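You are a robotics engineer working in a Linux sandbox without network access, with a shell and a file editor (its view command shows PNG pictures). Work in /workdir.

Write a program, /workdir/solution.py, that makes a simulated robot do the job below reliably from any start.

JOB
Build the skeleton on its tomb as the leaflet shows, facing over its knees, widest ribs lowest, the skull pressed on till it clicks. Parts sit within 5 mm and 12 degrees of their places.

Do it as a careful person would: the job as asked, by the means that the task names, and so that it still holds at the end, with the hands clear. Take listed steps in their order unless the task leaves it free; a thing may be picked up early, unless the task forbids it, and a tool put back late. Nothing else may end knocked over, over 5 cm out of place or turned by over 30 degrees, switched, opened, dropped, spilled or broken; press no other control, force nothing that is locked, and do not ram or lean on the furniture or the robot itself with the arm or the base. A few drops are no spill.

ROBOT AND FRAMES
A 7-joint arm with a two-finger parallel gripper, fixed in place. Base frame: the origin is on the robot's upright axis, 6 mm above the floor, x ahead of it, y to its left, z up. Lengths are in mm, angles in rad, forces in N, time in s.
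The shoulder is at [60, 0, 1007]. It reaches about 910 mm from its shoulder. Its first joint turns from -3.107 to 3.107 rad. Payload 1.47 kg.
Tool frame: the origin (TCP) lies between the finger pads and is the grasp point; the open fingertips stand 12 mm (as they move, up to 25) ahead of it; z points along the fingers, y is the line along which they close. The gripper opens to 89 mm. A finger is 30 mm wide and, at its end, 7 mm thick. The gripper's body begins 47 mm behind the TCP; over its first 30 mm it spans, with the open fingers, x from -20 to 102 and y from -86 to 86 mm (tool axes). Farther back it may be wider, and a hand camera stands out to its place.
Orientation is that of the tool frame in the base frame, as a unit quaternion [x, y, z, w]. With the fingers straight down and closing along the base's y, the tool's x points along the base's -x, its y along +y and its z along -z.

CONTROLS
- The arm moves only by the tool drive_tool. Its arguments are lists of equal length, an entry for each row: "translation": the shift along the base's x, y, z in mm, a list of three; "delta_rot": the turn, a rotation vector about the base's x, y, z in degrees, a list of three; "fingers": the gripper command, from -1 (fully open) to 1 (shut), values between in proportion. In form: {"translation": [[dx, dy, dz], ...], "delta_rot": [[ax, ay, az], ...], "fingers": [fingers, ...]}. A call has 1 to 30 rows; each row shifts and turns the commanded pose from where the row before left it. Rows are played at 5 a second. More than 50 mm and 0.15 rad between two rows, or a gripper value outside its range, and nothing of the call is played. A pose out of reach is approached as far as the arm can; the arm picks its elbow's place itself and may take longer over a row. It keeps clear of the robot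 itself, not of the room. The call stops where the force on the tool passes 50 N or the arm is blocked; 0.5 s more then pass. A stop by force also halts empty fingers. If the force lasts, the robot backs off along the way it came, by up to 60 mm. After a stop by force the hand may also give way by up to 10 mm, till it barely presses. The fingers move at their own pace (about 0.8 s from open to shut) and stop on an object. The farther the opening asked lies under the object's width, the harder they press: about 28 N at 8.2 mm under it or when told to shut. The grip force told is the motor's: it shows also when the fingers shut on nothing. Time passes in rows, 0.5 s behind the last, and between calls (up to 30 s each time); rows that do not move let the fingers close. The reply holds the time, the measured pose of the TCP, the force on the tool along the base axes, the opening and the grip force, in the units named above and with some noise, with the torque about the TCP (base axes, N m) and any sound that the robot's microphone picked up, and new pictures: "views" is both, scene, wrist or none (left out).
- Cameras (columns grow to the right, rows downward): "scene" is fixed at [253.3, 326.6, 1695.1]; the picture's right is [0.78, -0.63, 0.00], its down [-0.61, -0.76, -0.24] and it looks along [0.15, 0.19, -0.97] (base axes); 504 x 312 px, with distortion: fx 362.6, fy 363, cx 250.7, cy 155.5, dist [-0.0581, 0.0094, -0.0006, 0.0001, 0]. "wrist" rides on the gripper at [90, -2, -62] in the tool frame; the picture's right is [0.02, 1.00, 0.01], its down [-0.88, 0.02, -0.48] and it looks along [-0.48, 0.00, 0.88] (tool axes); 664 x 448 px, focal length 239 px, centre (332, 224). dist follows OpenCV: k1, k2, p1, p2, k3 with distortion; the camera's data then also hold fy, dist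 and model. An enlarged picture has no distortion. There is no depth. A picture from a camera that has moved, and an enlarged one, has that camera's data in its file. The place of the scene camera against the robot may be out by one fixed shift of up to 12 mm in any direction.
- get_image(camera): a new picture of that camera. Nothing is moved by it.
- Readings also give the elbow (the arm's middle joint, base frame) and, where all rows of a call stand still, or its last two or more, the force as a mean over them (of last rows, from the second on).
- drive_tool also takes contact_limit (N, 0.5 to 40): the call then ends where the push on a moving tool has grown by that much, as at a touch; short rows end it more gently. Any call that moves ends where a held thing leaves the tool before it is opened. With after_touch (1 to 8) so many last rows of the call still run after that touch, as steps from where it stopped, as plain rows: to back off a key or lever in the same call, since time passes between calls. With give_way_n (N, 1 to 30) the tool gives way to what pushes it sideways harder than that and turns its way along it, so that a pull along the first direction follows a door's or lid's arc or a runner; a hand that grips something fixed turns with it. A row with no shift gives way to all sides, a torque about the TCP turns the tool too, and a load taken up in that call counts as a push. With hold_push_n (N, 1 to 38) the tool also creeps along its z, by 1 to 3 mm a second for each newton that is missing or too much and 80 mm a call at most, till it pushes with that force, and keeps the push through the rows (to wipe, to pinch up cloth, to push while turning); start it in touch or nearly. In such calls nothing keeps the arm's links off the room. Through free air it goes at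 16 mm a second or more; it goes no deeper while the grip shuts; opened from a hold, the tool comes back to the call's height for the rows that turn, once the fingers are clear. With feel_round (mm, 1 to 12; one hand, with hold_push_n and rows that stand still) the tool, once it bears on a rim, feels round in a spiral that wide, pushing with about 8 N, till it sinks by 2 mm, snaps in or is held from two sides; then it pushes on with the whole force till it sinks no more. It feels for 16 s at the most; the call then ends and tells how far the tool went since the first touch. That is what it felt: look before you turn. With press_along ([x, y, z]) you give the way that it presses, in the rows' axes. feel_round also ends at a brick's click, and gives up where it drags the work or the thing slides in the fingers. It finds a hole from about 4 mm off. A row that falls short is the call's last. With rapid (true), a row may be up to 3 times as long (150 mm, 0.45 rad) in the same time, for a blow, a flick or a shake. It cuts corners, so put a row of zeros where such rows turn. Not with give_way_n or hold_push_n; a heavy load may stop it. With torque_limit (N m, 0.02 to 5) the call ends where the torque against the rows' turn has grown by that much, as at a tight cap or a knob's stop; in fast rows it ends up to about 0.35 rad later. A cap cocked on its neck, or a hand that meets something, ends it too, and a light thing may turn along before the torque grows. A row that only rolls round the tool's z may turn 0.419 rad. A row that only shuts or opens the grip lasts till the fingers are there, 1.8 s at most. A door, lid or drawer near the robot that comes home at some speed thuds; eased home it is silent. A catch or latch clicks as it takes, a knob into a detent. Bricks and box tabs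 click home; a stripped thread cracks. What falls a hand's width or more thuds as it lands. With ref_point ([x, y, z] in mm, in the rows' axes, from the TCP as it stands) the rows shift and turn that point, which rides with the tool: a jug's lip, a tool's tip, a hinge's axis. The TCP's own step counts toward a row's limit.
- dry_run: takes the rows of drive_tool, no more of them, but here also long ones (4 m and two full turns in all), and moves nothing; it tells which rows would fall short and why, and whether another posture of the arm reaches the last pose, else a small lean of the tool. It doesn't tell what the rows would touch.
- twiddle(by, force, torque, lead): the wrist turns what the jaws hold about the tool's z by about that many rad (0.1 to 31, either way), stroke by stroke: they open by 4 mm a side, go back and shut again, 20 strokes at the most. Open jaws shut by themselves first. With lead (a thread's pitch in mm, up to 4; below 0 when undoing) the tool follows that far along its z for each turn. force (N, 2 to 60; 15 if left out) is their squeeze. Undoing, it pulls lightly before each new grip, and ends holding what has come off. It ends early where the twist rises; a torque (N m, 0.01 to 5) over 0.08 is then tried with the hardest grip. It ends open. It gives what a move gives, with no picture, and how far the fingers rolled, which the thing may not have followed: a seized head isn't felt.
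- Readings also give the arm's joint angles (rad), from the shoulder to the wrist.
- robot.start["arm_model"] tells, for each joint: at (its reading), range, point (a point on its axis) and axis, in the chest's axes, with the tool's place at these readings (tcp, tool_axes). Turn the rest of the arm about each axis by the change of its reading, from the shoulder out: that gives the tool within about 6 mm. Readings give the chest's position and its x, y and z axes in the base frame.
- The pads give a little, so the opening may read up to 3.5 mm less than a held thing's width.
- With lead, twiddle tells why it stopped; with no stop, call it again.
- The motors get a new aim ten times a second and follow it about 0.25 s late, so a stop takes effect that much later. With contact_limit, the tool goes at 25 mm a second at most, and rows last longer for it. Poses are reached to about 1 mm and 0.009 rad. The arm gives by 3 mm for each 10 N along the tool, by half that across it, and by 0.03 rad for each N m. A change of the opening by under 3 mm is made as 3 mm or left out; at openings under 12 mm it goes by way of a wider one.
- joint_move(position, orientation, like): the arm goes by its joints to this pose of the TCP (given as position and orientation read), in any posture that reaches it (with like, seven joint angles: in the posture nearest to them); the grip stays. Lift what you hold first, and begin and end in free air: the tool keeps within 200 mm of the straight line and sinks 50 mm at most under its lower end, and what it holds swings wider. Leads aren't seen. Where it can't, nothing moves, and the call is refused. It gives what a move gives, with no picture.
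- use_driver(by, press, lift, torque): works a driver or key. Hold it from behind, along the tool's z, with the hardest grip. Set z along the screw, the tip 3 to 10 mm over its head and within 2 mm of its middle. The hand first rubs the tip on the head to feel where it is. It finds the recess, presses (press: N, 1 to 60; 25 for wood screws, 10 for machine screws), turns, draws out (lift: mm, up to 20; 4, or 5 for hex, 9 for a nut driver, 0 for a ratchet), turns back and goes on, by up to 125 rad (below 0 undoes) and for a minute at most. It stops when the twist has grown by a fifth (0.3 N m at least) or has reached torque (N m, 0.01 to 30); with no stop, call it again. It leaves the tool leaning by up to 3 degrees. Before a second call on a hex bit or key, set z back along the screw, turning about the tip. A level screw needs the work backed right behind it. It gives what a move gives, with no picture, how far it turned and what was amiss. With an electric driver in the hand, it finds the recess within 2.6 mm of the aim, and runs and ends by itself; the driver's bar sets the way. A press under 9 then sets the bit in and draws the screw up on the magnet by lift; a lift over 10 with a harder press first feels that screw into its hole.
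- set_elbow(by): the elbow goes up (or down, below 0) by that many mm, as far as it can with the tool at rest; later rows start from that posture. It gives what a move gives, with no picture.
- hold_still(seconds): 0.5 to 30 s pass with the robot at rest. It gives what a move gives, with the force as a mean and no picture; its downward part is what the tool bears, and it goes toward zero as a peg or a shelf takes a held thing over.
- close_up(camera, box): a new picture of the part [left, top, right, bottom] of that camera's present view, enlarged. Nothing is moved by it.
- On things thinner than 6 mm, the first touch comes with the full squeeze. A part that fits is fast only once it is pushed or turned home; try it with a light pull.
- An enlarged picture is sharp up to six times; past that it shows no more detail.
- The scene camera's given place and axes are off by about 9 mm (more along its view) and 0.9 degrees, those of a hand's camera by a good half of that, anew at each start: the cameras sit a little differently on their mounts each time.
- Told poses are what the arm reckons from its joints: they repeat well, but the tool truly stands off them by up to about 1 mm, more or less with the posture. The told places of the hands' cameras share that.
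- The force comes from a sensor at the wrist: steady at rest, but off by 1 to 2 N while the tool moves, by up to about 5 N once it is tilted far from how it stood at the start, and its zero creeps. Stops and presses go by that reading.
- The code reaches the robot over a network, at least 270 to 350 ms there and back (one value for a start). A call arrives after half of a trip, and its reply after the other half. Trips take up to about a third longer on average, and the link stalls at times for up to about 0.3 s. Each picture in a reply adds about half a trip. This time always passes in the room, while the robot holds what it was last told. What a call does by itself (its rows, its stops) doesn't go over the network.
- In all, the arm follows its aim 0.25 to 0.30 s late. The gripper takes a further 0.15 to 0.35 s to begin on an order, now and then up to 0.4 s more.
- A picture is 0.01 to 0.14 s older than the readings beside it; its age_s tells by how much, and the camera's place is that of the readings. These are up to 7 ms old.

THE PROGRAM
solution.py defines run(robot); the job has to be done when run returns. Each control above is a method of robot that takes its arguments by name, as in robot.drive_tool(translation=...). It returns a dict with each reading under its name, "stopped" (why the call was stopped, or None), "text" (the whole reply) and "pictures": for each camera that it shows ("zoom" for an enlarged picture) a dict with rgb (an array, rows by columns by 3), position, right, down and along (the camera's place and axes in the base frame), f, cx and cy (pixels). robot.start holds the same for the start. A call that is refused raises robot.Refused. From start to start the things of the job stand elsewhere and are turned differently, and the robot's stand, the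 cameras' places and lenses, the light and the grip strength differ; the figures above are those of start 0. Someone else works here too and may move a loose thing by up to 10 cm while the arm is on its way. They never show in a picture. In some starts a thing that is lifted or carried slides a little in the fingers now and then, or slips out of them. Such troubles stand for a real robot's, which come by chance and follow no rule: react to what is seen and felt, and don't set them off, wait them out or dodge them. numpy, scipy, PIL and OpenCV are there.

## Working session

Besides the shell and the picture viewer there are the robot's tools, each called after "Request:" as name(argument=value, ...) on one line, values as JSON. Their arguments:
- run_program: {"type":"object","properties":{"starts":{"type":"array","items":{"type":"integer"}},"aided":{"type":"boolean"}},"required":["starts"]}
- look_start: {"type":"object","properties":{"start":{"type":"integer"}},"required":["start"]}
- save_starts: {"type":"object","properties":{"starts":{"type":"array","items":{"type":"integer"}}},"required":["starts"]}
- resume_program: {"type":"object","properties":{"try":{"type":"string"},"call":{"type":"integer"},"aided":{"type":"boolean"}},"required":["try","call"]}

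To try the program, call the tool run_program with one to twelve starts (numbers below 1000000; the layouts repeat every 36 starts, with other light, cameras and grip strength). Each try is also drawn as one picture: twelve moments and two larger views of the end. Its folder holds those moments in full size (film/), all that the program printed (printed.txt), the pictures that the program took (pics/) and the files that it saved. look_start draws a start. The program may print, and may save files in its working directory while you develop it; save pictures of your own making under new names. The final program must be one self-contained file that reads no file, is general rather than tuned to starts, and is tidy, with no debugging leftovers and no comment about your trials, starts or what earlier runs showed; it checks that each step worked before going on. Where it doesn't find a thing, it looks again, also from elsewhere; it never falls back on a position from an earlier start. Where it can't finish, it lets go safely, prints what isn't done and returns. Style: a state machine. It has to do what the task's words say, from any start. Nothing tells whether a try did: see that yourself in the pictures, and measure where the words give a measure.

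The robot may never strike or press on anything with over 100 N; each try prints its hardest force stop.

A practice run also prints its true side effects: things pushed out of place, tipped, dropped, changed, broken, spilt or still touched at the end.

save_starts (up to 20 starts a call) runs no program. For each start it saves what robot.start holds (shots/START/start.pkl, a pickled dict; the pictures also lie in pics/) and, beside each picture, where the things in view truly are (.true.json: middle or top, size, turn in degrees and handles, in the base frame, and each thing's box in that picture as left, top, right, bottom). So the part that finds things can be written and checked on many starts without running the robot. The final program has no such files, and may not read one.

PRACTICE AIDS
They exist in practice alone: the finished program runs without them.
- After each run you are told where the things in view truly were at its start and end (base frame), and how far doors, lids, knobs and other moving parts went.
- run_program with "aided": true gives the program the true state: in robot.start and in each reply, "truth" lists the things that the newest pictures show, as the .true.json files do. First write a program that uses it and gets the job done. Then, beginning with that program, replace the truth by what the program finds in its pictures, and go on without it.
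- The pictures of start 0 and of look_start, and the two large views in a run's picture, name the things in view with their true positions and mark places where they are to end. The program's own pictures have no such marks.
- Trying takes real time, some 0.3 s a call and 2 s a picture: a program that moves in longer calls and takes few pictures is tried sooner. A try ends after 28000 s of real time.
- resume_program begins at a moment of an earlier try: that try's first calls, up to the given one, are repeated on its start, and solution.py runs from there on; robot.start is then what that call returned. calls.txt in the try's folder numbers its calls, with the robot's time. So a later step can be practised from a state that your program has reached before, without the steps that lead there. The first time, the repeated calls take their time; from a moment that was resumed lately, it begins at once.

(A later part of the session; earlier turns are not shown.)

```bash
cd /workdir && cat src/70_builder.py
```

```text
# ---------------------------------------------------------------- the state machine

class State(Enum):
    SURVEY = auto()
    MOVE_TOMB = auto()
    CHOOSE = auto()
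    NUDGE = auto()
    APPROACH = auto()
    GRIP = auto()
    CARRY = auto()
    AIM = auto()
    ADAPT = auto()
    SET_DOWN = auto()
    LEAVE = auto()
    INSERT = auto()
    RELEASE = auto()
    PRESS = auto()
    INSPECT = auto()
    RECOVER = auto()
    GIVE_UP = auto()
    DONE = auto()


class Builder:
    """Each state has a method of its name, which does its work, checks it and gives the next state."""

    PATIENCE = 15  # setbacks in one step before the job is given up
    TRIES = 5      # to place a bone before it is put down and taken anew

    def __init__(self, robot):
        overhead = camera_pose(robot.start["pictures"]["scene"])
        level = robot.start["chest position"][2] - 270.0
        self.scene = Scene(apply(overhead, (0, 0, (level - overhead[2, 3]) / overhead[2, 2])))
        self.arm = Arm(robot, self.scene)
        self.surveyor = Surveyor(self.arm, self.scene)
        self.plan = None
        self.failed_grips = []
        self.setbacks = Counter()
        self.tries = self.tomb_moves = self.nudges = self.misses = 0
        self.dice = np.random.default_rng(0)

    def run(self):
        state = State.SURVEY
        while state is not State.DONE:
            if self.setbacks[self.step] >= self.PATIENCE:
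                state = State.GIVE_UP
            try:
                state = getattr(self, state.name.lower())()
            except Exception as setback:  # whatever went wrong, the hand has to let go and get clear
                print(f"{state.name}: {setback}")
                self.setbacks[self.step] += 1
                state = State.DONE if state is State.GIVE_UP else State.RECOVER

    # ---- the states

    def survey(self):
        self.surveyor.survey()
        scene = self.scene
        cramped = flat_gap(flat_tree(scene.fixtures()), scene.leg_room()) < 4 and self.tomb_moves < 3
        far = self.arm.model.reach(scene.tomb.point(POST)) > EASY_REACH and not self.tomb_moves
        return State.MOVE_TOMB if (cramped or far) and self.step <= step_of(PELVIS) else State.CHOOSE

    def move_tomb(self):
        """Take most of the tomb's weight by its post and slide it to where it can be worked on."""
        arm, scene = self.arm, self.scene
        move = Planner(arm, scene, scene.tomb, *scene.placed).tomb_move()
        if move is None:
            return State.CHOOSE
        hold = inv(scene.tomb.pose) @ move[0]
        arm.set_opening(30)
        arm.travel(raised(move[0], HOVER))
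        self.measure_box(scene.tomb, [arm.look(scene.tomb.skin())])
        if arm.creep(scene.tomb.pose @ hold, stride=5) > 3:
            raise Setback("the fingers met something on their way to the post")
        arm.unloaded, height = arm.force, arm.aim[2, 3]
        arm.move_fingers(0)
        while arm.push[2] > -12 and arm.tool[2, 3] < height + 1.5 and arm.aim[2, 3] < height + 20:
            arm.drive(raised(arm.aim, 1.5))
        lift = arm.aim[2, 3] - height
        arm.drive(raised(move[1], lift), stride=3)
        arm.drive(move[1], stride=1.5)
        arm.move_fingers(30)
        scene.tomb.pose = move[1] @ inv(hold)
        self.tomb_moves += 1
        arm.drive(raised(arm.aim, HOVER), stride=10)
        return State.SURVEY

    def choose(self):
        """Plan the next move: clear the legs' room, else do the next step, else make its bone easier to take."""
        if step_of(SKULL) in self.scene.placed and not self.arm.clicked:
            return State.PRESS
        if self.step == len(STEPS):
            return State.INSPECT
        if not self.candidates():
            self.setbacks[self.step] += 2.5
            self.misses += 1
            if self.misses % 2 == 0:  # it may lie where another bone is thought to be
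                self.scene.loose = []
            raise Setback(f"no {STEPS[self.step][0].name} is found")
        self.plan = (cheapest(self.plan_aside(bone) for bone in self.scene.loose if self.hinders_legs(bone))
                     or self.plan_step() or cheapest(self.plan_aside(bone) for bone in self.candidates()))
        return State.APPROACH if self.plan else State.NUDGE

    def nudge(self):
        """Move a bone that cannot be gripped with the shut fingers: drag it, pressing on its top, or push it."""
        arm = self.arm
        bone, on_top, start, end, swivel = self.plan_nudge()
        arm.set_opening(0)
        arm.travel(lifted_off(start)[-1], swivel)
        self.scene.loose.remove(bone)
        if arm.creep(lifted_off(start)[0], stride=5) < 3:
            if not arm.drive(raised(start, -6 * on_top), stride=1, contact_limit=3):
                arm.drive(raised(arm.aim, -1.5 if on_top else 1.5))
            arm.drive(pose((end - start)[:3, 3]) @ arm.aim, stride=4, contact_limit=5)
        arm.drive(*lifted_off(arm.aim)[::3], stride=10)
        self.setbacks[self.step] += 0.7
        return State.SURVEY

    def approach(self):
        """Go over the bone and see that it is still as it was planned for."""
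        arm, plan, bone = self.arm, self.plan, self.plan.bone
        self.failed_grips.append(plan.grip)
        arm.set_opening(plan.grip.opening)
        arm.travel(drawn_back(bone.pose @ plan.grip.tool, HOVER), plan.pick_swivel)
        self.scene.loose.remove(bone)
        plan.bone = self.measure_loose(bone)
        if alike(plan.bone.pose, bone.pose, 3, 5):
            return State.GRIP
        self.scene.loose.append(plan.bone)
        self.failed_grips.pop()
        self.setbacks[self.step] += 0.3
        return State.CHOOSE

    def grip(self):
        arm, grip, bone = self.arm, self.plan.grip, self.plan.bone
        tool = bone.pose @ grip.tool
        if not arm.drive(tool, stride=5, contact_limit=5):
            if distance(arm.tool, tool) > 2.5:
                raise Setback(f"the fingers met something on their way to the {bone.shape.name}")
            arm.drive(raised(arm.aim, 0.8))
        before, arm.unloaded = arm.tool, arm.force
        arm.move_fingers(0)
        if not -4.5 < arm.opening - grip.width < 2.5:
            raise Setback(f"the fingers did not close on the {bone.shape.name}")
        if not self.scene.in_holder(bone):
            arm.drive(raised(arm.aim, 20), stride=5, still=0)
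        elif not arm.draw_out():
            raise Setback(f"the {bone.shape.name} sticks in the holder")
        arm.held = bone.at(inv(before) @ bone.pose)
        arm.clicked &= bone.shape is not SKULL
        self.check_hold()
        self.tries = 0
        return State.CARRY

    def carry(self):
        arm, plan = self.arm, self.plan
        arm.travel(aiming(plan.goal.pose @ inv(arm.held.pose), plan.goal, plan.aside), plan.place_swivel)
        self.check_hold()
        return State.AIM

    def aim(self):
        """See how the bone sits in the fingers and, in the same picture, where its post or socket is."""
        arm, plan = self.arm, self.plan
        mouth = plan.goal.pose[:3, 3] + (0 if arm.held.shape.pegged else plan.goal.slide) * UP
        close = arm.look(np.r_[apply(arm.tool, arm.held.skin()), mouth + 12 * np.c_[circle(8), np.zeros(8)]], 5)
        held = self.measure_hold(close)
        if not alike(inv(arm.held.pose), plan.grip.tool, 3, 8):
            return State.ADAPT
        if not plan.goal.slide:
            return State.SET_DOWN
        plan.goal.pose = self.measure_seat(close, held) @ plan.goal.pose
        return State.INSERT

    def adapt(self):
        """The bone has slid in the fingers: go on if it can still be placed like that."""
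        plan = self.plan
        grip = replace(plan.grip, tool=inv(self.arm.held.pose))
        nearly = replace(plan.goal, pose=raised(plan.goal.pose, 3))
        cost, swivel, aside = Planner(self.arm, self.scene).placing(plan.bone, grip, nearly)
        self.tries += 1
        if cost == np.inf or self.tries > self.TRIES:
            raise Setback(f"the {plan.bone.shape.name} has slid too far in the fingers")
        self.plan = replace(plan, grip=grip, place_swivel=swivel, aside=aside)
        return State.CARRY

    def set_down(self):
        tool = self.plan.goal.pose @ inv(self.arm.held.pose)
        self.arm.drive(raised(tool, AIM_HEIGHT), stride=10)
        self.arm.creep(raised(tool, -0.5), stride=2)
        return State.LEAVE

    def leave(self):
        """Let go of a bone that is to be taken anew."""
        plan = self.plan
        self.open_and_withdraw()
        self.setbacks[self.step] += 0.7
        self.failed_grips = []
        if lean_of(plan.goal.pose) > 5 and not plan.bone.shape.pegged:
            return State.SURVEY
        self.scene.loose.append(self.measure_loose(plan.bone.at(plan.goal.pose)))
        return State.CHOOSE

    def insert(self):
        """Lower the bone home, looking before and after it enters; back off if it does not go.
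        Later tries go round the spot, which may have been hidden."""
        arm, goal, kind = self.arm, self.plan.goal, self.plan.bone.shape
        spot = goal.pose @ pose(1.2 * heading(90 * self.tries) * (self.tries > 1))
        seat = spot @ inv(arm.held.pose)
        arm.drive(raised(seat, goal.slide + AIM_HEIGHT), stride=10, still=0)
        arm.settle(raised(seat, goal.slide + 6))
        arm.settle(raised(seat, goal.slide + 2.5))
        home = (self.lined_up(spot, 1.6) and arm.creep(raised(seat, goal.slide - 7), stride=1.2) < 3
                and self.lined_up(spot, 2.5) and arm.creep(raised(seat, -0.5), stride=4) < (6 if kind is SKULL else 4))
        self.check_hold()
        if home:
            return State.LEAVE if goal.step is None else State.RELEASE
        arm.drive(raised(seat, goal.slide + AIM_HEIGHT), stride=6)
        arm.drive(aiming(seat, goal, self.plan.aside), stride=10, still=3)
        self.check_hold()
        self.tries += 1
        if self.tries > self.TRIES:
            raise Setback(f"the {kind.name} does not go home")
        return State.AIM

    def release(self):
        arm, scene, step = self.arm, self.scene, self.plan.goal.step
        self.open_and_withdraw()
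        place = scene.place(step)
        views = [arm.look(place.skin())]
        if place.shape.pegged:
            seen = self.surveyor.see_place(step, views)
            home = sits(seen, place)
        else:
            seen = fit(place, views, (0.5, 0.5, 1, 1.5, 1.5, 4, 0), 4.0, scene.points(clutter=False))
            home = seen.score > 0.35 and distance(seen.pose, place.pose) < 7
        if not home:
            raise Setback(f"the {place.shape.name} is not seen in its place")
        scene.note_placed(step, seen)
        self.failed_grips = []
        return State.CHOOSE

    def press(self):
        """Press on the skull with shut fingers, ever harder and giving way sideways, till it clicks."""
        arm = self.arm
        crown = self.scene.place(step_of(SKULL)).point((0, 0, SKULL.skin()[:, 2].max()))
        tool = hand_pose(crown + tip_reach(0) * UP, arm.model.bearing(crown))
        arm.set_opening(0)
        arm.travel(raised(tool, 25))
        arm.unloaded = arm.force
        arm.creep(tool, stride=3)
        for _ in range(30):
            clicked = arm.clicked
            if arm.push[2] > 44 or not arm.ease(-2.5) or clicked:
                break
        arm.drive(raised(tool, 35), stride=6)
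        if not arm.clicked:
            raise Setback("the skull did not click")
        return State.CHOOSE

    def inspect(self):
        """Look at the skeleton from three sides, and again at a bone in doubt. The stack is right if its top is."""
        scene = self.scene
        steps = [step for step, (kind, _) in enumerate(STEPS) if kind in (LEG, SHOULDERS, SKULL, ARM)]
        views = self.surveyor.observe(np.vstack([scene.place(step).skin() for step in steps]), 3,
                                      without=(scene.tomb, *scene.placed))
        self.measure_box(scene.tomb, views)
        for step in steps:
            place = scene.place(step)
            if not (self.in_place(step, views)
                    or self.in_place(step, self.surveyor.observe(place.skin(), 3, without=(step,)))):
                del scene.placed[step]
                self.setbacks[step] += 2
                raise Setback(f"the {place.shape.name} is not seen in its place")
        print("All bones are on the tomb and the skull has clicked.")
        return State.DONE

    def recover(self):
        """Let go and look anew, also for a skull that is not fast."""
        if not self.arm.clicked:
            self.scene.placed.pop(step_of(SKULL), None)
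        self.let_go()
        return State.SURVEY

    def give_up(self):
        undone = [kind.name for step, (kind, _) in enumerate(STEPS) if step not in self.scene.placed]
        print("Not done:", ", ".join(undone + ["the skull's click"] * (not self.arm.clicked)) or "the last check")
        self.let_go()
        return State.DONE

    # ---- what to do next

    @property
    def step(self):
        return self.scene.step

    def candidates(self):
        return [bone for bone in self.scene.loose if bone.shape is STEPS[self.step][0]]

    def goals(self, step):
        """Where to let go of a step's bone: on its seat or, where the hand cannot get that far, low on the post."""
        scene, place = self.scene, self.scene.place(step)
        if place.shape is ARM:
            place.pose = scene.built(step_of(SHOULDERS)).pose @ inv(scene.place(step_of(SHOULDERS)).pose) @ place.pose
        slide = PEG_LENGTH * place.scale if place.shape.pegged else scene.tomb.point(POST)[2] - place.position[2]
        toll = 0.03 if place.shape is VERTEBRA else 0.3
        return [Goal(raised(place.pose, short) @ turn("z", yaw), step, slide - short, toll * short)
                for yaw in place.shape.symmetries for short in np.arange(0, max(slide - 58, 1), 14)]

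    def plan_step(self):
        """The best plan for the next step. Of a pair of limbs, the first leaves the other the side that suits it."""
        arm, scene, kind, bones = self.arm, self.scene, STEPS[self.step][0], self.candidates()
        sides, plans = self.scene.open_steps(kind), []
        for bone, step in itertools.product(bones, sides):
            plan = Planner(arm, scene, bone).plan(bone, self.goals(step), self.failed_grips)
            if plan and len(bones) == len(sides) == 2:
                sequel = Planner(arm, scene, *bones).plan(bones[bone is bones[0]], self.goals(sum(sides) - step))
                plan.cost += sequel.cost if sequel else 30
            plans.append(plan)
        return cheapest(plans)

    def hinders_legs(self, bone):
        """Whether a bone lies where a leg goes, or would be shut in by it."""
        room = self.scene.leg_room()
        gap = flat_gap(flat_tree(bone.skin()), room)
        if gap > 50 or bone.shape is LEG or self.scene.in_holder(bone):
            return False
        with_legs = Planner(self.arm, self.scene, bone, reserved=room)
        return gap < 6 or not with_legs.plan(bone, self.goals(step_of(bone.shape)))

    def plan_aside(self, bone):
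        goals = [goal for step in self.scene.open_steps(bone.shape) for goal in self.goals(step)]
        return Planner(self.arm, self.scene, bone).plan_aside(bone, goals, self.failed_grips)

    def plan_nudge(self):
        """Dragging is tried first and, for a bone that may roll, pushing every other time."""
        self.nudges += 1
        for bone in self.candidates():
            planner = Planner(self.arm, self.scene, bone)
            rolls = bone.shape in (SKULL, VERTEBRA) and lean_of(bone.pose) > 30
            for on_top in (False, True) if rolls and self.nudges % 2 else (True, False):
                if not self.scene.in_holder(bone) and (stroke := planner.nudge(bone, on_top, self.dice)):
                    return bone, on_top, *stroke, planner.posture(*stroke, lifted_off(stroke[0])[-1])[1]
        raise Setback(f"there is no way to take the {STEPS[self.step][0].name}")

    # ---- checks

    def holding(self):
        """Whether the fingers are still on the bone, and not shut or on the post."""
        return self.arm.held is not None and self.arm.opening > 0.62 * self.plan.grip.width

    def check_hold(self):
        if not self.holding():
            raise Setback(f"the {self.plan.bone.shape.name} is no longer in the fingers")

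    def in_place(self, step, views):
        return sits(self.surveyor.see_place(step, views), self.scene.place(step))

    def measure_loose(self, bone):
        """See exactly how a bone lies under the hand."""
        lean = 3 if lean_of(bone.pose) > 0.01 or bone.shape.pegged else 0
        seen = fit(bone, [self.arm.look(bone.skin(), 15)], (4, 4, 0.1, lean, lean, 8, 0), 4.0,
                   self.scene.points(clutter=False))
        if seen.score < FOUND:
            raise Setback(f"the {bone.shape.name} is no longer as it was")
        return self.scene.as_gripped(seen)

    def measure_hold(self, view):
        """See how the bone sits in the fingers; it counts as slid or tipped only if that fits the picture better.
        How a limb is tipped is hard to see, so at first it is taken to be as it was gripped."""
        held, middle = self.arm.held, self.plan.grip.middle
        play = 0 if held.shape.pegged and self.tries < 2 else 2

        def fitted(offset, spread, reach):
            guess = held.at(view.tool @ pose(offset[:3]) @ turn_about(middle, offset[3:]) @ held.pose)
            return fit(guess, [view], spread, reach, axes=view.tool[:3, :3], pivot=apply(view.tool, middle))

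        seen, dice = fitted(np.zeros(6), (0.4, 1, 0.4, 2, play, 4, 0), 2.0), np.random.default_rng(0)
        for count, (tips, far) in enumerate(itertools.product((False, True), np.linspace(0, 1.5, 70))):
            if count and seen.score > 0.8:
                break
            offset = dice.normal(size=6) * (4 * far, 1, 5 * far, 2.5, 22 * far * tips, 3) * (far > 0)
            slid = fitted(offset, (3, 1, 3, 3, 8 if tips or play else 0, 5, 0), 4.0)
            if slid.score > seen.score + (0.1 if count else 0.05):
                seen = slid
        if seen.score < FOUND:
            raise Setback(f"the {seen.shape.name} is not seen well in the fingers")
        self.arm.held = seen.at(inv(view.tool) @ seen.pose)
        return seen

    def lined_up(self, spot, within):
        """Whether the held bone is seen upright, with its hole or the tip of its peg straight over a pose."""
        self.check_hold()
        held = self.measure_hold(self.arm.look(apply(self.arm.tool, self.arm.held.skin())))
        entry = held.point((0, 0, -PEG_LENGTH * held.shape.pegged))
        return norm((entry - spot[:3, 3])[:2]) < within and lean_of(held.pose) < 10

    def measure_box(self, box, views, *held):
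        """See where the tomb or the holder is now, unless it is hidden. Gives how it has moved."""
        others = np.vstack([self.scene.points(box, clutter=False)] + [bone.skin() for bone in held])
        if not in_sight(box, views, others):
            return np.eye(4)
        before, seen = box.pose, fit(box, views, (3, 3, 0, 0, 0, 2, 0), 3.0, others)
        if seen.score < 0.4:
            raise Setback(f"the {'tomb' if box.shape is TOMB else 'holder'} is no longer where it was")
        box.pose = seen.pose
        return seen.pose @ inv(before)

    def measure_seat(self, close, held):
        """See where the tomb, holder or shoulder bone is that is to take the held bone. Gives how it has moved."""
        scene, step = self.scene, step_of(SHOULDERS)
        box = scene.holder if self.plan.goal.step is None else scene.tomb
        views, others = [close, self.arm.look(box.skin())], np.r_[scene.points(step, clutter=False), held.skin()]
        if held.shape is not ARM or box is scene.holder or not in_sight(scene.built(step), views, others):
            return self.measure_box(box, views, held)
        before = scene.built(step)
        seen = fit(before, views, (1, 1, 0.2, 0.3, 0.5, 2, 0), 3.0, others)
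        if seen.score < 0.4:
            raise Setback("the shoulder bone is no longer where it was")
        scene.note_placed(step, seen)
        return seen.pose @ inv(before.pose)

    # ---- letting go

    def open_and_withdraw(self):
        self.arm.move_fingers(self.plan.grip.opening - 4)
        self.arm.held = None
        self.arm.drive(drawn_back(self.arm.aim, self.plan.goal.retreat), stride=10, still=3)

    def let_go(self):
        """Get the hand clear, laying whatever it holds on a free part of the table."""
        arm = self.arm
        arm.drive(still=4)
        if arm.push[2] < 2.5:
            arm.unloaded = arm.force
        if self.holding() and arm.draw_out() and self.holding():
            bone = arm.held.at(hand_pose(arm.tool[:3, 3], arm.model.bearing(self.scene.middle), 10) @ arm.held.pose)
            tool = cheapest(Planner(arm, self.scene).free_goals(bone, [bone.pose])).pose @ inv(arm.held.pose)
            arm.travel(raised(tool, 40))
            arm.drive(raised(tool, -20), stride=3, contact_limit=3)
        arm.move_fingers(max(arm.opening + PLAY, 30))
        arm.held = None
        arm.drive(drawn_back(arm.aim, 40), stride=8)


def run(robot):
    Builder(robot).run()
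```

```bash
cd /workdir && cat src/00_about.py src/10_geometry.py src/22_kit.py src/25_hand.py
```

```text
"""Builds the skeleton kit on its tomb.

The hand camera finds the tomb, the limb holder and the bones by fitting their shapes to the edges
in its pictures. For each step of the leaflet a grip and a clear way are planned; the bone is seen
again under the hand, in the fingers and in its place. After a setback the table is looked over anew.
The state machine, Builder, is at the end of the file.
"""

import itertools
from collections import Counter
from dataclasses import dataclass, replace
from enum import Enum, auto
from functools import cached_property
from typing import NamedTuple

import cv2
import numpy as np
from scipy import ndimage
from scipy.optimize import least_squares
from scipy.spatial import ConvexHull, cKDTree
from scipy.spatial.transform import Rotation

UP = np.array([0.0, 0.0, 1.0])
inv = np.linalg.inv
norm = np.linalg.norm


# ---------------------------------------------------------------- geometry
# A pose is a 4 x 4 matrix. Lengths are in mm, angles in degrees unless said otherwise.

def pose(position=(0, 0, 0), rotation=None):
    result = np.eye(4)
    result[:3, 3] = position
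    if rotation is not None:
        result[:3, :3] = rotation
    return result


def shift(x=0.0, y=0.0, z=0.0):
    return pose((x, y, z))


def turn(axis, degrees):
    return pose(rotation=Rotation.from_euler(axis, degrees, degrees=True).as_matrix())


def standing(position, yaw):
    return pose(position) @ turn("z", yaw)


def turn_about(point, rotation_vector):
    return pose(point, Rotation.from_rotvec(rotation_vector, degrees=True).as_matrix()) @ pose(-np.asarray(point))


def apply(frame, points):
    return np.asarray(points, float) @ frame[:3, :3].T + frame[:3, 3]


def yaw_of(frame):
    return bearing_of(frame[:, 0])


def lean_of(frame):
    return np.degrees(np.arccos(np.clip(frame[2, 2], -1, 1)))


def rotation_between(start, end):
    """The rotation vector (base axes, degrees) that takes one pose's axes to another's."""
    return Rotation.from_matrix(end[:3, :3] @ start[:3, :3].T).as_rotvec(degrees=True)


def distance(one, other):
    return norm(one[:3, 3] - other[:3, 3])


def alike(one, other, apart, angle):
    return distance(one, other) < apart and norm(rotation_between(one, other)) < angle


def between(start, end, share):
    """The start pose, shifted by a share of the way to the end pose."""
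    return pose(share * (end[:3, 3] - start[:3, 3])) @ start


def worst(costs):
    """The highest of the costs; none is worked out after an endless one."""
    highest = 0.0
    for cost in costs:
        highest = max(highest, cost)
        if highest == np.inf:
            break
    return highest


def flat_tree(points):
    return cKDTree(points[:, :2])


def flat_gap(tree, points):
    """The least distance, seen from above and up to 100, between a tree's points and others."""
    return min(tree.query(points[:, :2], distance_upper_bound=100)[0].min(initial=100), 100)


def wrap(degrees):
    return (degrees + 180.0) % 360.0 - 180.0


def unit(vectors):
    return vectors / np.maximum(norm(vectors, axis=-1, keepdims=True), 1e-9)


def heading(degrees):
    return np.array([np.cos(np.radians(degrees)), np.sin(np.radians(degrees)), 0.0])


def bearing_of(vector):
    return np.degrees(np.arctan2(vector[1], vector[0]))


def circle(count):
    angles = np.arange(count) * 2 * np.pi / count
    return np.c_[np.cos(angles), np.sin(angles)]


# ---------------------------------------------------------------- the kit
# Shapes are at the kit's nominal size; its scale is measured at each start. The origin of
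# a bone is where its hole or peg meets its seat, z is up and the front is toward -y.

TOP = 70.0
POST = np.array([0.0, 14.0, 179.0])
PEG_LENGTH = 13.0
THINNEST = 10.0  # the pads come no closer than this on any part of a bone
CRANIUM = (0.0, -3.1, 27.0)
HOLDER_SOCKETS = np.array([(24, -43.7, TOP), (-24, -43.7, TOP), (-26, 0.4, TOP), (-26, 44.5, TOP)])


def tomb_shape():
    foot, neck, tip = square(0, 14, TOP, 3.5), square(0, 14, POST[2] - 3.8, 3.5), square(*POST, 1.8)
    rims = box_rims(60, 40, TOP) + [socket(x, -14, TOP, 3.2) for x in (21, -21)]
    rims += [Rim(np.array([foot[k], neck[k]]), [heading(90 * k), heading(90 * k + 90)]) for k in range(4)]
    return Shape([block(box_corners((-60, -40, 0), (60, 40, TOP)), traced=False),
                  block(np.r_[foot, neck, tip], traced=False)], rims + [Rim(tip, [UP], weight=3.0)])


def holder_shape(sockets=()):
    return Shape([block(box_corners((-45, -62.5, 0), (45, 62.5, TOP)), traced=False)],
                 box_rims(45, 62.5, TOP) + [socket(*mouth, 3.4) for mouth in sockets])


def peg():
    return block(np.r_[square(0, 0, 2, 3.04), square(0, 0, 2 - PEG_LENGTH, 3.04), square(0, 0, -PEG_LENGTH, 2.0)])


def leg_shape():
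    shin = [((side * x, y, z), 2.85) for side in (1, -1) for x, y, z in ((2.85, -50, 9), (3.3, -54.2, -55.4))]
    foot = [((0, -55.5, -55.8), 2.1), ((4.8, -73.4, -60.3), 2.2), ((-4.8, -73.4, -60.3), 2.2)]
    return Shape([peg(), ball((0, 0, 8), 8.1), rod((0, 0, 8), (0, -48, 9), 5.9), Solid(*shin), Solid(*foot),
                  rod((2.35, -49.9, 9.05), (-2.35, -49.9, 9.05), 6.15), ball((0, -54.2, -55.4), 5.7)])


def arm_shape():
    forearm = [((x + side * 2, 0, z), 4.4) for side in (1, -1) for x, z in ((30.65, 15.6), (35.95, 42.85))]
    digits = [rod((36, 0, 43.4), (36 + x, 0, z), 1.8)
              for x, z in ((-10.2, 55.95), (-5.2, 63.1), (0, 65.5), (5.2, 63.1), (10.2, 55.95))]
    return Shape([peg(), ball((0, 0, 7.6), 7.6), rod((0, 0, 7.6), (30, 0, 12.6), 5.05), ball((30, 0, 12.6), 6.9),
                  Solid(*forearm), ball((36, 0, 47.6), (7.65, 5.4, 7.1))] + digits)


def pelvis_shape():
    solids = [drum(0, 0, 0, 20, 10.3)]
    for side in (1, -1):
        solids += [Solid(((side * 16.8, 0, 20), (11, 5.7, 0)), ((side * 16.4, 0, 14.6), (11.5, 7.2, 4)),
                         ((side * 14, 0, 8), (8, 5, 2))), ball((side * 11.4, 0, 4.5), (7.7, 10.7, 4.5))]
    return Shape(solids, bore(0, 20, 3.75) + [arc(0, 0, 20, 10.4, 35, 145), arc(0, 0, 20, 10.4, 215, 325)])


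def vertebra_shape():
    flanges = [Solid(((0, 0, z), (9.2, 9.2, 0)), ((0, 0, z + 1.5), (10.3, 10.3, 0)), ((0, 0, z + 3), (9.2, 9.2, 0)))
               for z in (0, 8)]
    return Shape(flanges + [drum(0, 0, 0, 11, 8)], bore(0, 11, 3.75) + [arc(0, 0, 11, 9.2)])


def rib_shape(half_width, half_depth):
    ring = circle(20) * (half_width, half_depth) - (0, half_depth)
    solids = [rod((*p, z), (*q, z), 2.55) for z in (3, 11) for p, q in zip(ring, np.roll(ring, 1, 0))]
    return Shape(solids + [drum(0, 0, 0, 14, 8.75), drum(0, -2 * half_depth, 0, 14, 4.75, 3.7)],
                 bore(0, 14, 3.75) + [arc(0, 0, 14, 8.75)])


def shoulder_shape():
    solids = [drum(0, 0, 0, 13, 8.75)]
    rims = bore(0, 13, 3.75) + [arc(0, 0, 13, 8.75, 40, 140), arc(0, 0, 13, 8.75, 220, 320)]
    for side, outward in ((1, 0), (-1, 180)):
        solids += [drum(side * 34, 0, 0, 13, 8.15),
                   rod((side * 6, 0, 6.5), (side * 28, 0, 6.5), (1, 7, 6.5), (1, 5, 6.4))]
        rims += bore(side * 34, 13, 3.2) + [arc(side * 34, 0, 13, 8.15, outward - 150, outward + 150)]
    return Shape(solids, rims)


def skull_shape():
    solids = [ball(CRANIUM, (20.3, 21.75, 19)), drum(0, 0, 0, 14, 9.4),
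              Solid(((0, -11.4, 5.6), (13.25, 12.8, 5.6)), ((0, -10.9, 0), (11.6, 12.0, 0)))]
    rims = [dark_oval((0, -22.85, 17.55), (1.85, 2.55), 0, 9), bore(0, 0, 3.8)[1]]
    for side in (1, -1):
        solids.append(ball((side * 12.4, -16, 18), 6.0))
        rims.append(dark_oval((side * 8.75, -21.85, 27.6), (5.35, 5.85), side * 26.5, -3.5))
    return Shape(solids, rims)


class Hold(NamedTuple):
    """A point between the pads, the line they close along, a cost, how far the tips may reach past
    the point, and how far along the line the bone counts as between the pads."""
    point: tuple
    line: tuple
    cost: float = 0.0
    depth: float = 14.0
    span: float = np.inf


class Kind(Shape):
    """A kind of bone.

    holds: where it can be gripped.
    best_seen_from: where the camera should be while the bone is held.
    symmetries: the turns about z after which it is the same.
    tumbles_about: fallen over, it has this axis either level or upright.
    pegged: it is a limb with a peg, not a bone with a hole for the post.
    reversible: it is the same upside down."""

    def __init__(self, name, shape, holds, best_seen_from=UP, symmetries=(0,), tumbles_about="z",
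                 pegged=False, reversible=False):
        super().__init__(shape.solids, shape.rims)
        self.name, self.holds, self.best_seen_from = name, holds, unit(np.array(best_seen_from, float))
        self.symmetries, self.tumbles_about = symmetries, tumbles_about
        self.pegged, self.reversible = pegged, reversible
        self.radius = norm(self.skin() - self.skin().mean(0), axis=1).max()

    def attitudes(self, fallen):
        """Turns that cover the ways in which it may lie."""
        tips = [np.eye(4)]
        if fallen:
            tips += [turn("x", angle) for angle in (90, 180, 270)] + [turn("y", angle) for angle in (90, 270)]
            if self.tumbles_about == "any":
                tips += [turn("x", lean) @ turn("z", angle)
                         for lean in range(25, 180, 26) for angle in range(0, 360, 30)]
            elif self.tumbles_about == "z":
                tips += [turn("x", 90) @ turn("z", angle) for angle in range(45, 360, 90)]
            else:
                tips += [turn(self.tumbles_about, angle) for angle in range(0, 360, 15) if angle % 90]
        return [turn("z", yaw) @ tip for tip in tips if lean_of(tip) < 95 or not self.reversible
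                for yaw in range(0, 360 if fallen else 360 // len(self.symmetries), 15)]


X, Y = np.eye(3)[:2]


def rib_kind(name, half_width, half_depth):
    holds = [Hold((0, -half_depth, 9), heading(angle), {0: 0, 90: 0.3}.get(angle, 3)) for angle in range(0, 180, 15)]
    return Kind(name, rib_shape(half_width, half_depth), holds, reversible=True)


def skull_holds():
    lines = [unit(np.array(line, float)) for line in itertools.product((1, 0, -1), repeat=3) if line > (0, 0, 0)]
    return [Hold(CRANIUM, line, 1 - np.abs(line).max()) for line in lines if abs(line[2]) < 0.9]


THIGH, SHIN, UNDER_KNEE = (0, -25.5, 8.5), (0, -52.3, -26), (0, -51.5, -15)
LEG_HOLDS = [Hold(THIGH, X), Hold(THIGH, UP, 4), Hold(SHIN, X, 4),
             Hold(SHIN, Y, 4, span=22), Hold(UNDER_KNEE, Y, 6, span=22)]
ARM_HOLDS = [Hold((34.5, 0, 35), Y), Hold((33.5, 0, 30), (5, 0, -1), 6), Hold((15, 0, 10), (-1, 0, 6), 6)]
SHOULDER_HOLDS = ([Hold((x, 0, 8), Y, abs(x) / 9) for x in (0, 34, -34)]
                  + [Hold((0, y, 6.5), UP, 4, depth=4) for y in (7, -7)])

TOMB, HOLDER, HOLDER_BLOCK = tomb_shape(), holder_shape(HOLDER_SOCKETS), holder_shape()
LEG = Kind("leg", leg_shape(), LEG_HOLDS, (0, 1, 1), tumbles_about="x", pegged=True)
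ARM = Kind("arm", arm_shape(), ARM_HOLDS, (-1, 0, 1), tumbles_about="y", pegged=True)
PELVIS = Kind("pelvis", pelvis_shape(), [Hold((0, 0, 14), Y), Hold((0, 0, 16), X, 1)], UP, (0, 180), "x")
VERTEBRA = Kind("vertebra", vertebra_shape(), [Hold((0, 0, 9), heading(angle)) for angle in range(0, 180, 15)],
                UP, (0, 90, 180, 270), reversible=True)
WIDE_RIBS = rib_kind("wide rib ring", 26.3, 17.0)
MIDDLE_RIBS = rib_kind("middle rib ring", 21.3, 15.5)
NARROW_RIBS = rib_kind("narrow rib ring", 16.3, 14.0)
SHOULDERS = Kind("shoulder bone", shoulder_shape(), SHOULDER_HOLDS, UP, (0, 180), "x", reversible=True)
SKULL = Kind("skull", skull_shape(), skull_holds(), (0, -1, 0.8), tumbles_about="any")

# The leaflet's steps: each bone and its place on the tomb.
STEPS = [(LEG, standing((21, -14, TOP), 0)), (LEG, standing((-21, -14, TOP), 0))]
STEPS += [(kind, shift(0, POST[1], TOP + height)) for kind, height in (
    (PELVIS, 0), (VERTEBRA, 20), (VERTEBRA, 31), (WIDE_RIBS, 42), (MIDDLE_RIBS, 56), (NARROW_RIBS, 70),
    (SHOULDERS, 84), (SKULL, 97))]
STEPS += [(ARM, standing((34, POST[1], TOP + 97), 0)), (ARM, standing((-34, POST[1], TOP + 97), 180))]


def step_of(kind):
    return [kind for kind, _ in STEPS].index(kind)


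# ---------------------------------------------------------------- the gripper and the arm

def tip_reach(opening):
    """How far the fingertips stand ahead of the TCP; they swing on 55 mm links."""
    return np.sqrt(55.0 ** 2 - (opening / 2 - 9.0) ** 2) - 30.0


def finger_boxes(opening):
    """Boxes (low corner, high corner; tool frame) round the fingers and their links."""
    half, tip = opening / 2, tip_reach(opening)
    boxes = [((-15.5, half, tip - 41), (15.5, half + 7, tip)),
             ((-9, half + 7, tip - 48), (9, half + 14, tip - 8)),
             ((-16, half + 4, tip - 56), (16, half + 22, tip - 39)),
             ((-16, half + 4, tip - 68), (16, half + 33, tip - 50)),
             ((-16, min(half + 6, 14 + half / 3), -95), (16, max(half + 45, 60), tip - 62))]
    boxes += [((a[0], -b[1], a[2]), (b[0], -a[1], b[2])) for a, b in boxes]
    return np.array(boxes, float)


def swept_boxes(openings):
    """Boxes round the room that the fingers take on their way between the openings."""
    boxes = np.array([finger_boxes(opening) for opening in openings])
    return np.stack([boxes[:, :, 0].min(0), boxes[:, :, 1].max(0)], 1)


def body_boxes(lens):
    """Boxes round the gripper's body, the wrist, and the camera whose lens is at the given place."""
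    x, y, z = lens
    return np.array([((-26, -42, -75), (26, 42, -47)), ((-32, -52, -105), (32, 52, -70)),
                     ((-38, -52, -155), (38, 52, -105)), ((-46, -46, -300), (46, 46, -150)),
                     ((-58, -17, -122), (-30, 17, -82)),
                     ((x - 18, y - 14, z - 42), (x + 18, y + 14, z - 3)),
                     ((55, min(y, 0) - 7, z - 56), (x, max(y, 0) + 7, z - 22)),
                     ((30, min(y, 0) - 7, -135), (60, max(y, 0) + 7, -98))], float)


def gap_to_boxes(points, boxes):
    """The least distance from points to boxes, up to 25; below zero if a point lies inside one."""
    low, high = boxes[:, 0].min(0) - 25, boxes[:, 1].max(0) + 25
    for axis in (1, 0, 2):
        points = points[(points[:, axis] > low[axis]) & (points[:, axis] < high[axis])]
    if not len(points):
        return 25.0
    middle, half = boxes.mean(1).astype(np.float32), np.ptp(boxes, axis=1).astype(np.float32) / 2
    beyond = np.abs(points.T.astype(np.float32)[:, None] - middle.T[..., None]) - half.T[..., None]
    deepest = beyond.max(0).min()
    return float(deepest if deepest < 0 else min(25.0, np.sqrt((np.maximum(beyond, 0) ** 2).sum(0).min())))


def lowest_corner(tool, boxes):
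    return tool[2, 3] + (boxes * tool[2, :3]).min(1).sum(1).min()


class Kinematics:
    """The arm's joints, from the model that the robot tells at the start."""

    def __init__(self, start):
        model = start["arm_model"]
        chest = pose(start["chest position"], np.array(start["chest axes"]).T)
        self.zero = np.array(model["at"])
        self.low, self.high = np.array(model["range"]).T
        self.points = apply(chest, model["point"])
        self.axes = unit(np.array(model["axis"]) @ chest[:3, :3].T)
        self.crosses = np.array([np.cross(np.eye(3), axis) for axis in self.axes])
        self.tool = chest @ pose(model["tcp"], Rotation.from_matrix(np.array(model["tool_axes"]).T).as_matrix())
        self.shoulder = self.points[1]

    def bearing(self, point):
        return bearing_of(point - self.shoulder)

    def reach(self, points):
        return norm((points - self.shoulder)[..., :2], axis=-1)

    def forward(self, joints):
        """The tool's pose, and a point on each joint's axis and its direction."""
        angles = (joints - self.zero)[:, None, None]
        turns = np.eye(3) + np.sin(angles) * self.crosses + (1 - np.cos(angles)) * (self.crosses @ self.crosses)
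        rotation, offset, points, axes = np.eye(3), np.zeros(3), [], []
        for point, axis, joint in zip(self.points, self.axes, turns):
            points.append(rotation @ point + offset)
            axes.append(rotation @ axis)
            rotation = rotation @ joint
            offset = points[-1] - rotation @ point
        return pose(offset, rotation) @ self.tool, np.array(points), np.array(axes)

    def follow(self, tool, joints):
        """The joint angles for a pose that are near the given ones and have the same third, or None."""
        joints, free = np.array(joints), [0, 1, 3, 4, 5, 6]
        joints[3] = max(joints[3], 0.7)
        for _ in range(25):
            now, points, axes = self.forward(joints)
            error = np.r_[(tool[:3, 3] - now[:3, 3]) / 300, np.radians(rotation_between(now, tool))]
            if np.abs(error).max() < 1e-3:
                return joints if joints[3] > 0.55 else None
            slopes = np.c_[np.cross(axes, now[:3, 3] - points) / 300, axes][free]
            step = np.linalg.solve(slopes @ slopes.T + 1e-3 * np.eye(6), slopes @ error)
            joints[free] += step * min(1.0, 0.5 / np.abs(step).max())
        return None

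    def solve(self, tool, swivel=0.0, leeway=0.08):
        """The joint angles for a pose with the third joint at swivel (rad), or None. They keep a leeway (rad)
        to the ends of their ranges, the elbow bent, and the hand off the robot's stand."""
        wrist = apply(tool, (0, 0, -247))
        bearing, (x, y, z) = self.bearing(wrist), (self.shoulder - wrist) @ tool[:3, :3]
        if np.hypot(np.hypot(x, y) - 76, z) > 647 or self.reach(wrist) < 190 or self.reach(tool[:3, 3]) < 240:
            return None
        roll = wrap(bearing - np.degrees(np.arctan2(tool[0, 1], -tool[1, 1])))
        joints = self.follow(tool, (np.radians(bearing) - 0.6 * swivel, 0.3 + 0.6 * abs(swivel), swivel,
                                    1.5, -0.8 * swivel, 1.3, np.radians(roll)))
        if joints is None or max(abs(joints[0]), np.radians(abs(bearing))) > 1.85 or joints[3] < 0.62:
            return None
        joints[6] = np.radians(wrap(np.degrees(joints[6])))
        return joints if min((joints - self.low).min(), (self.high - joints).min()) > leeway else None


def hand_pose(position, camera_side, tilt=0.0):
    """The tool pointing down, its camera toward a heading and then raised by a tilt."""
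    return standing(position, camera_side) @ turn("y", -tilt) @ turn("x", 180)
```

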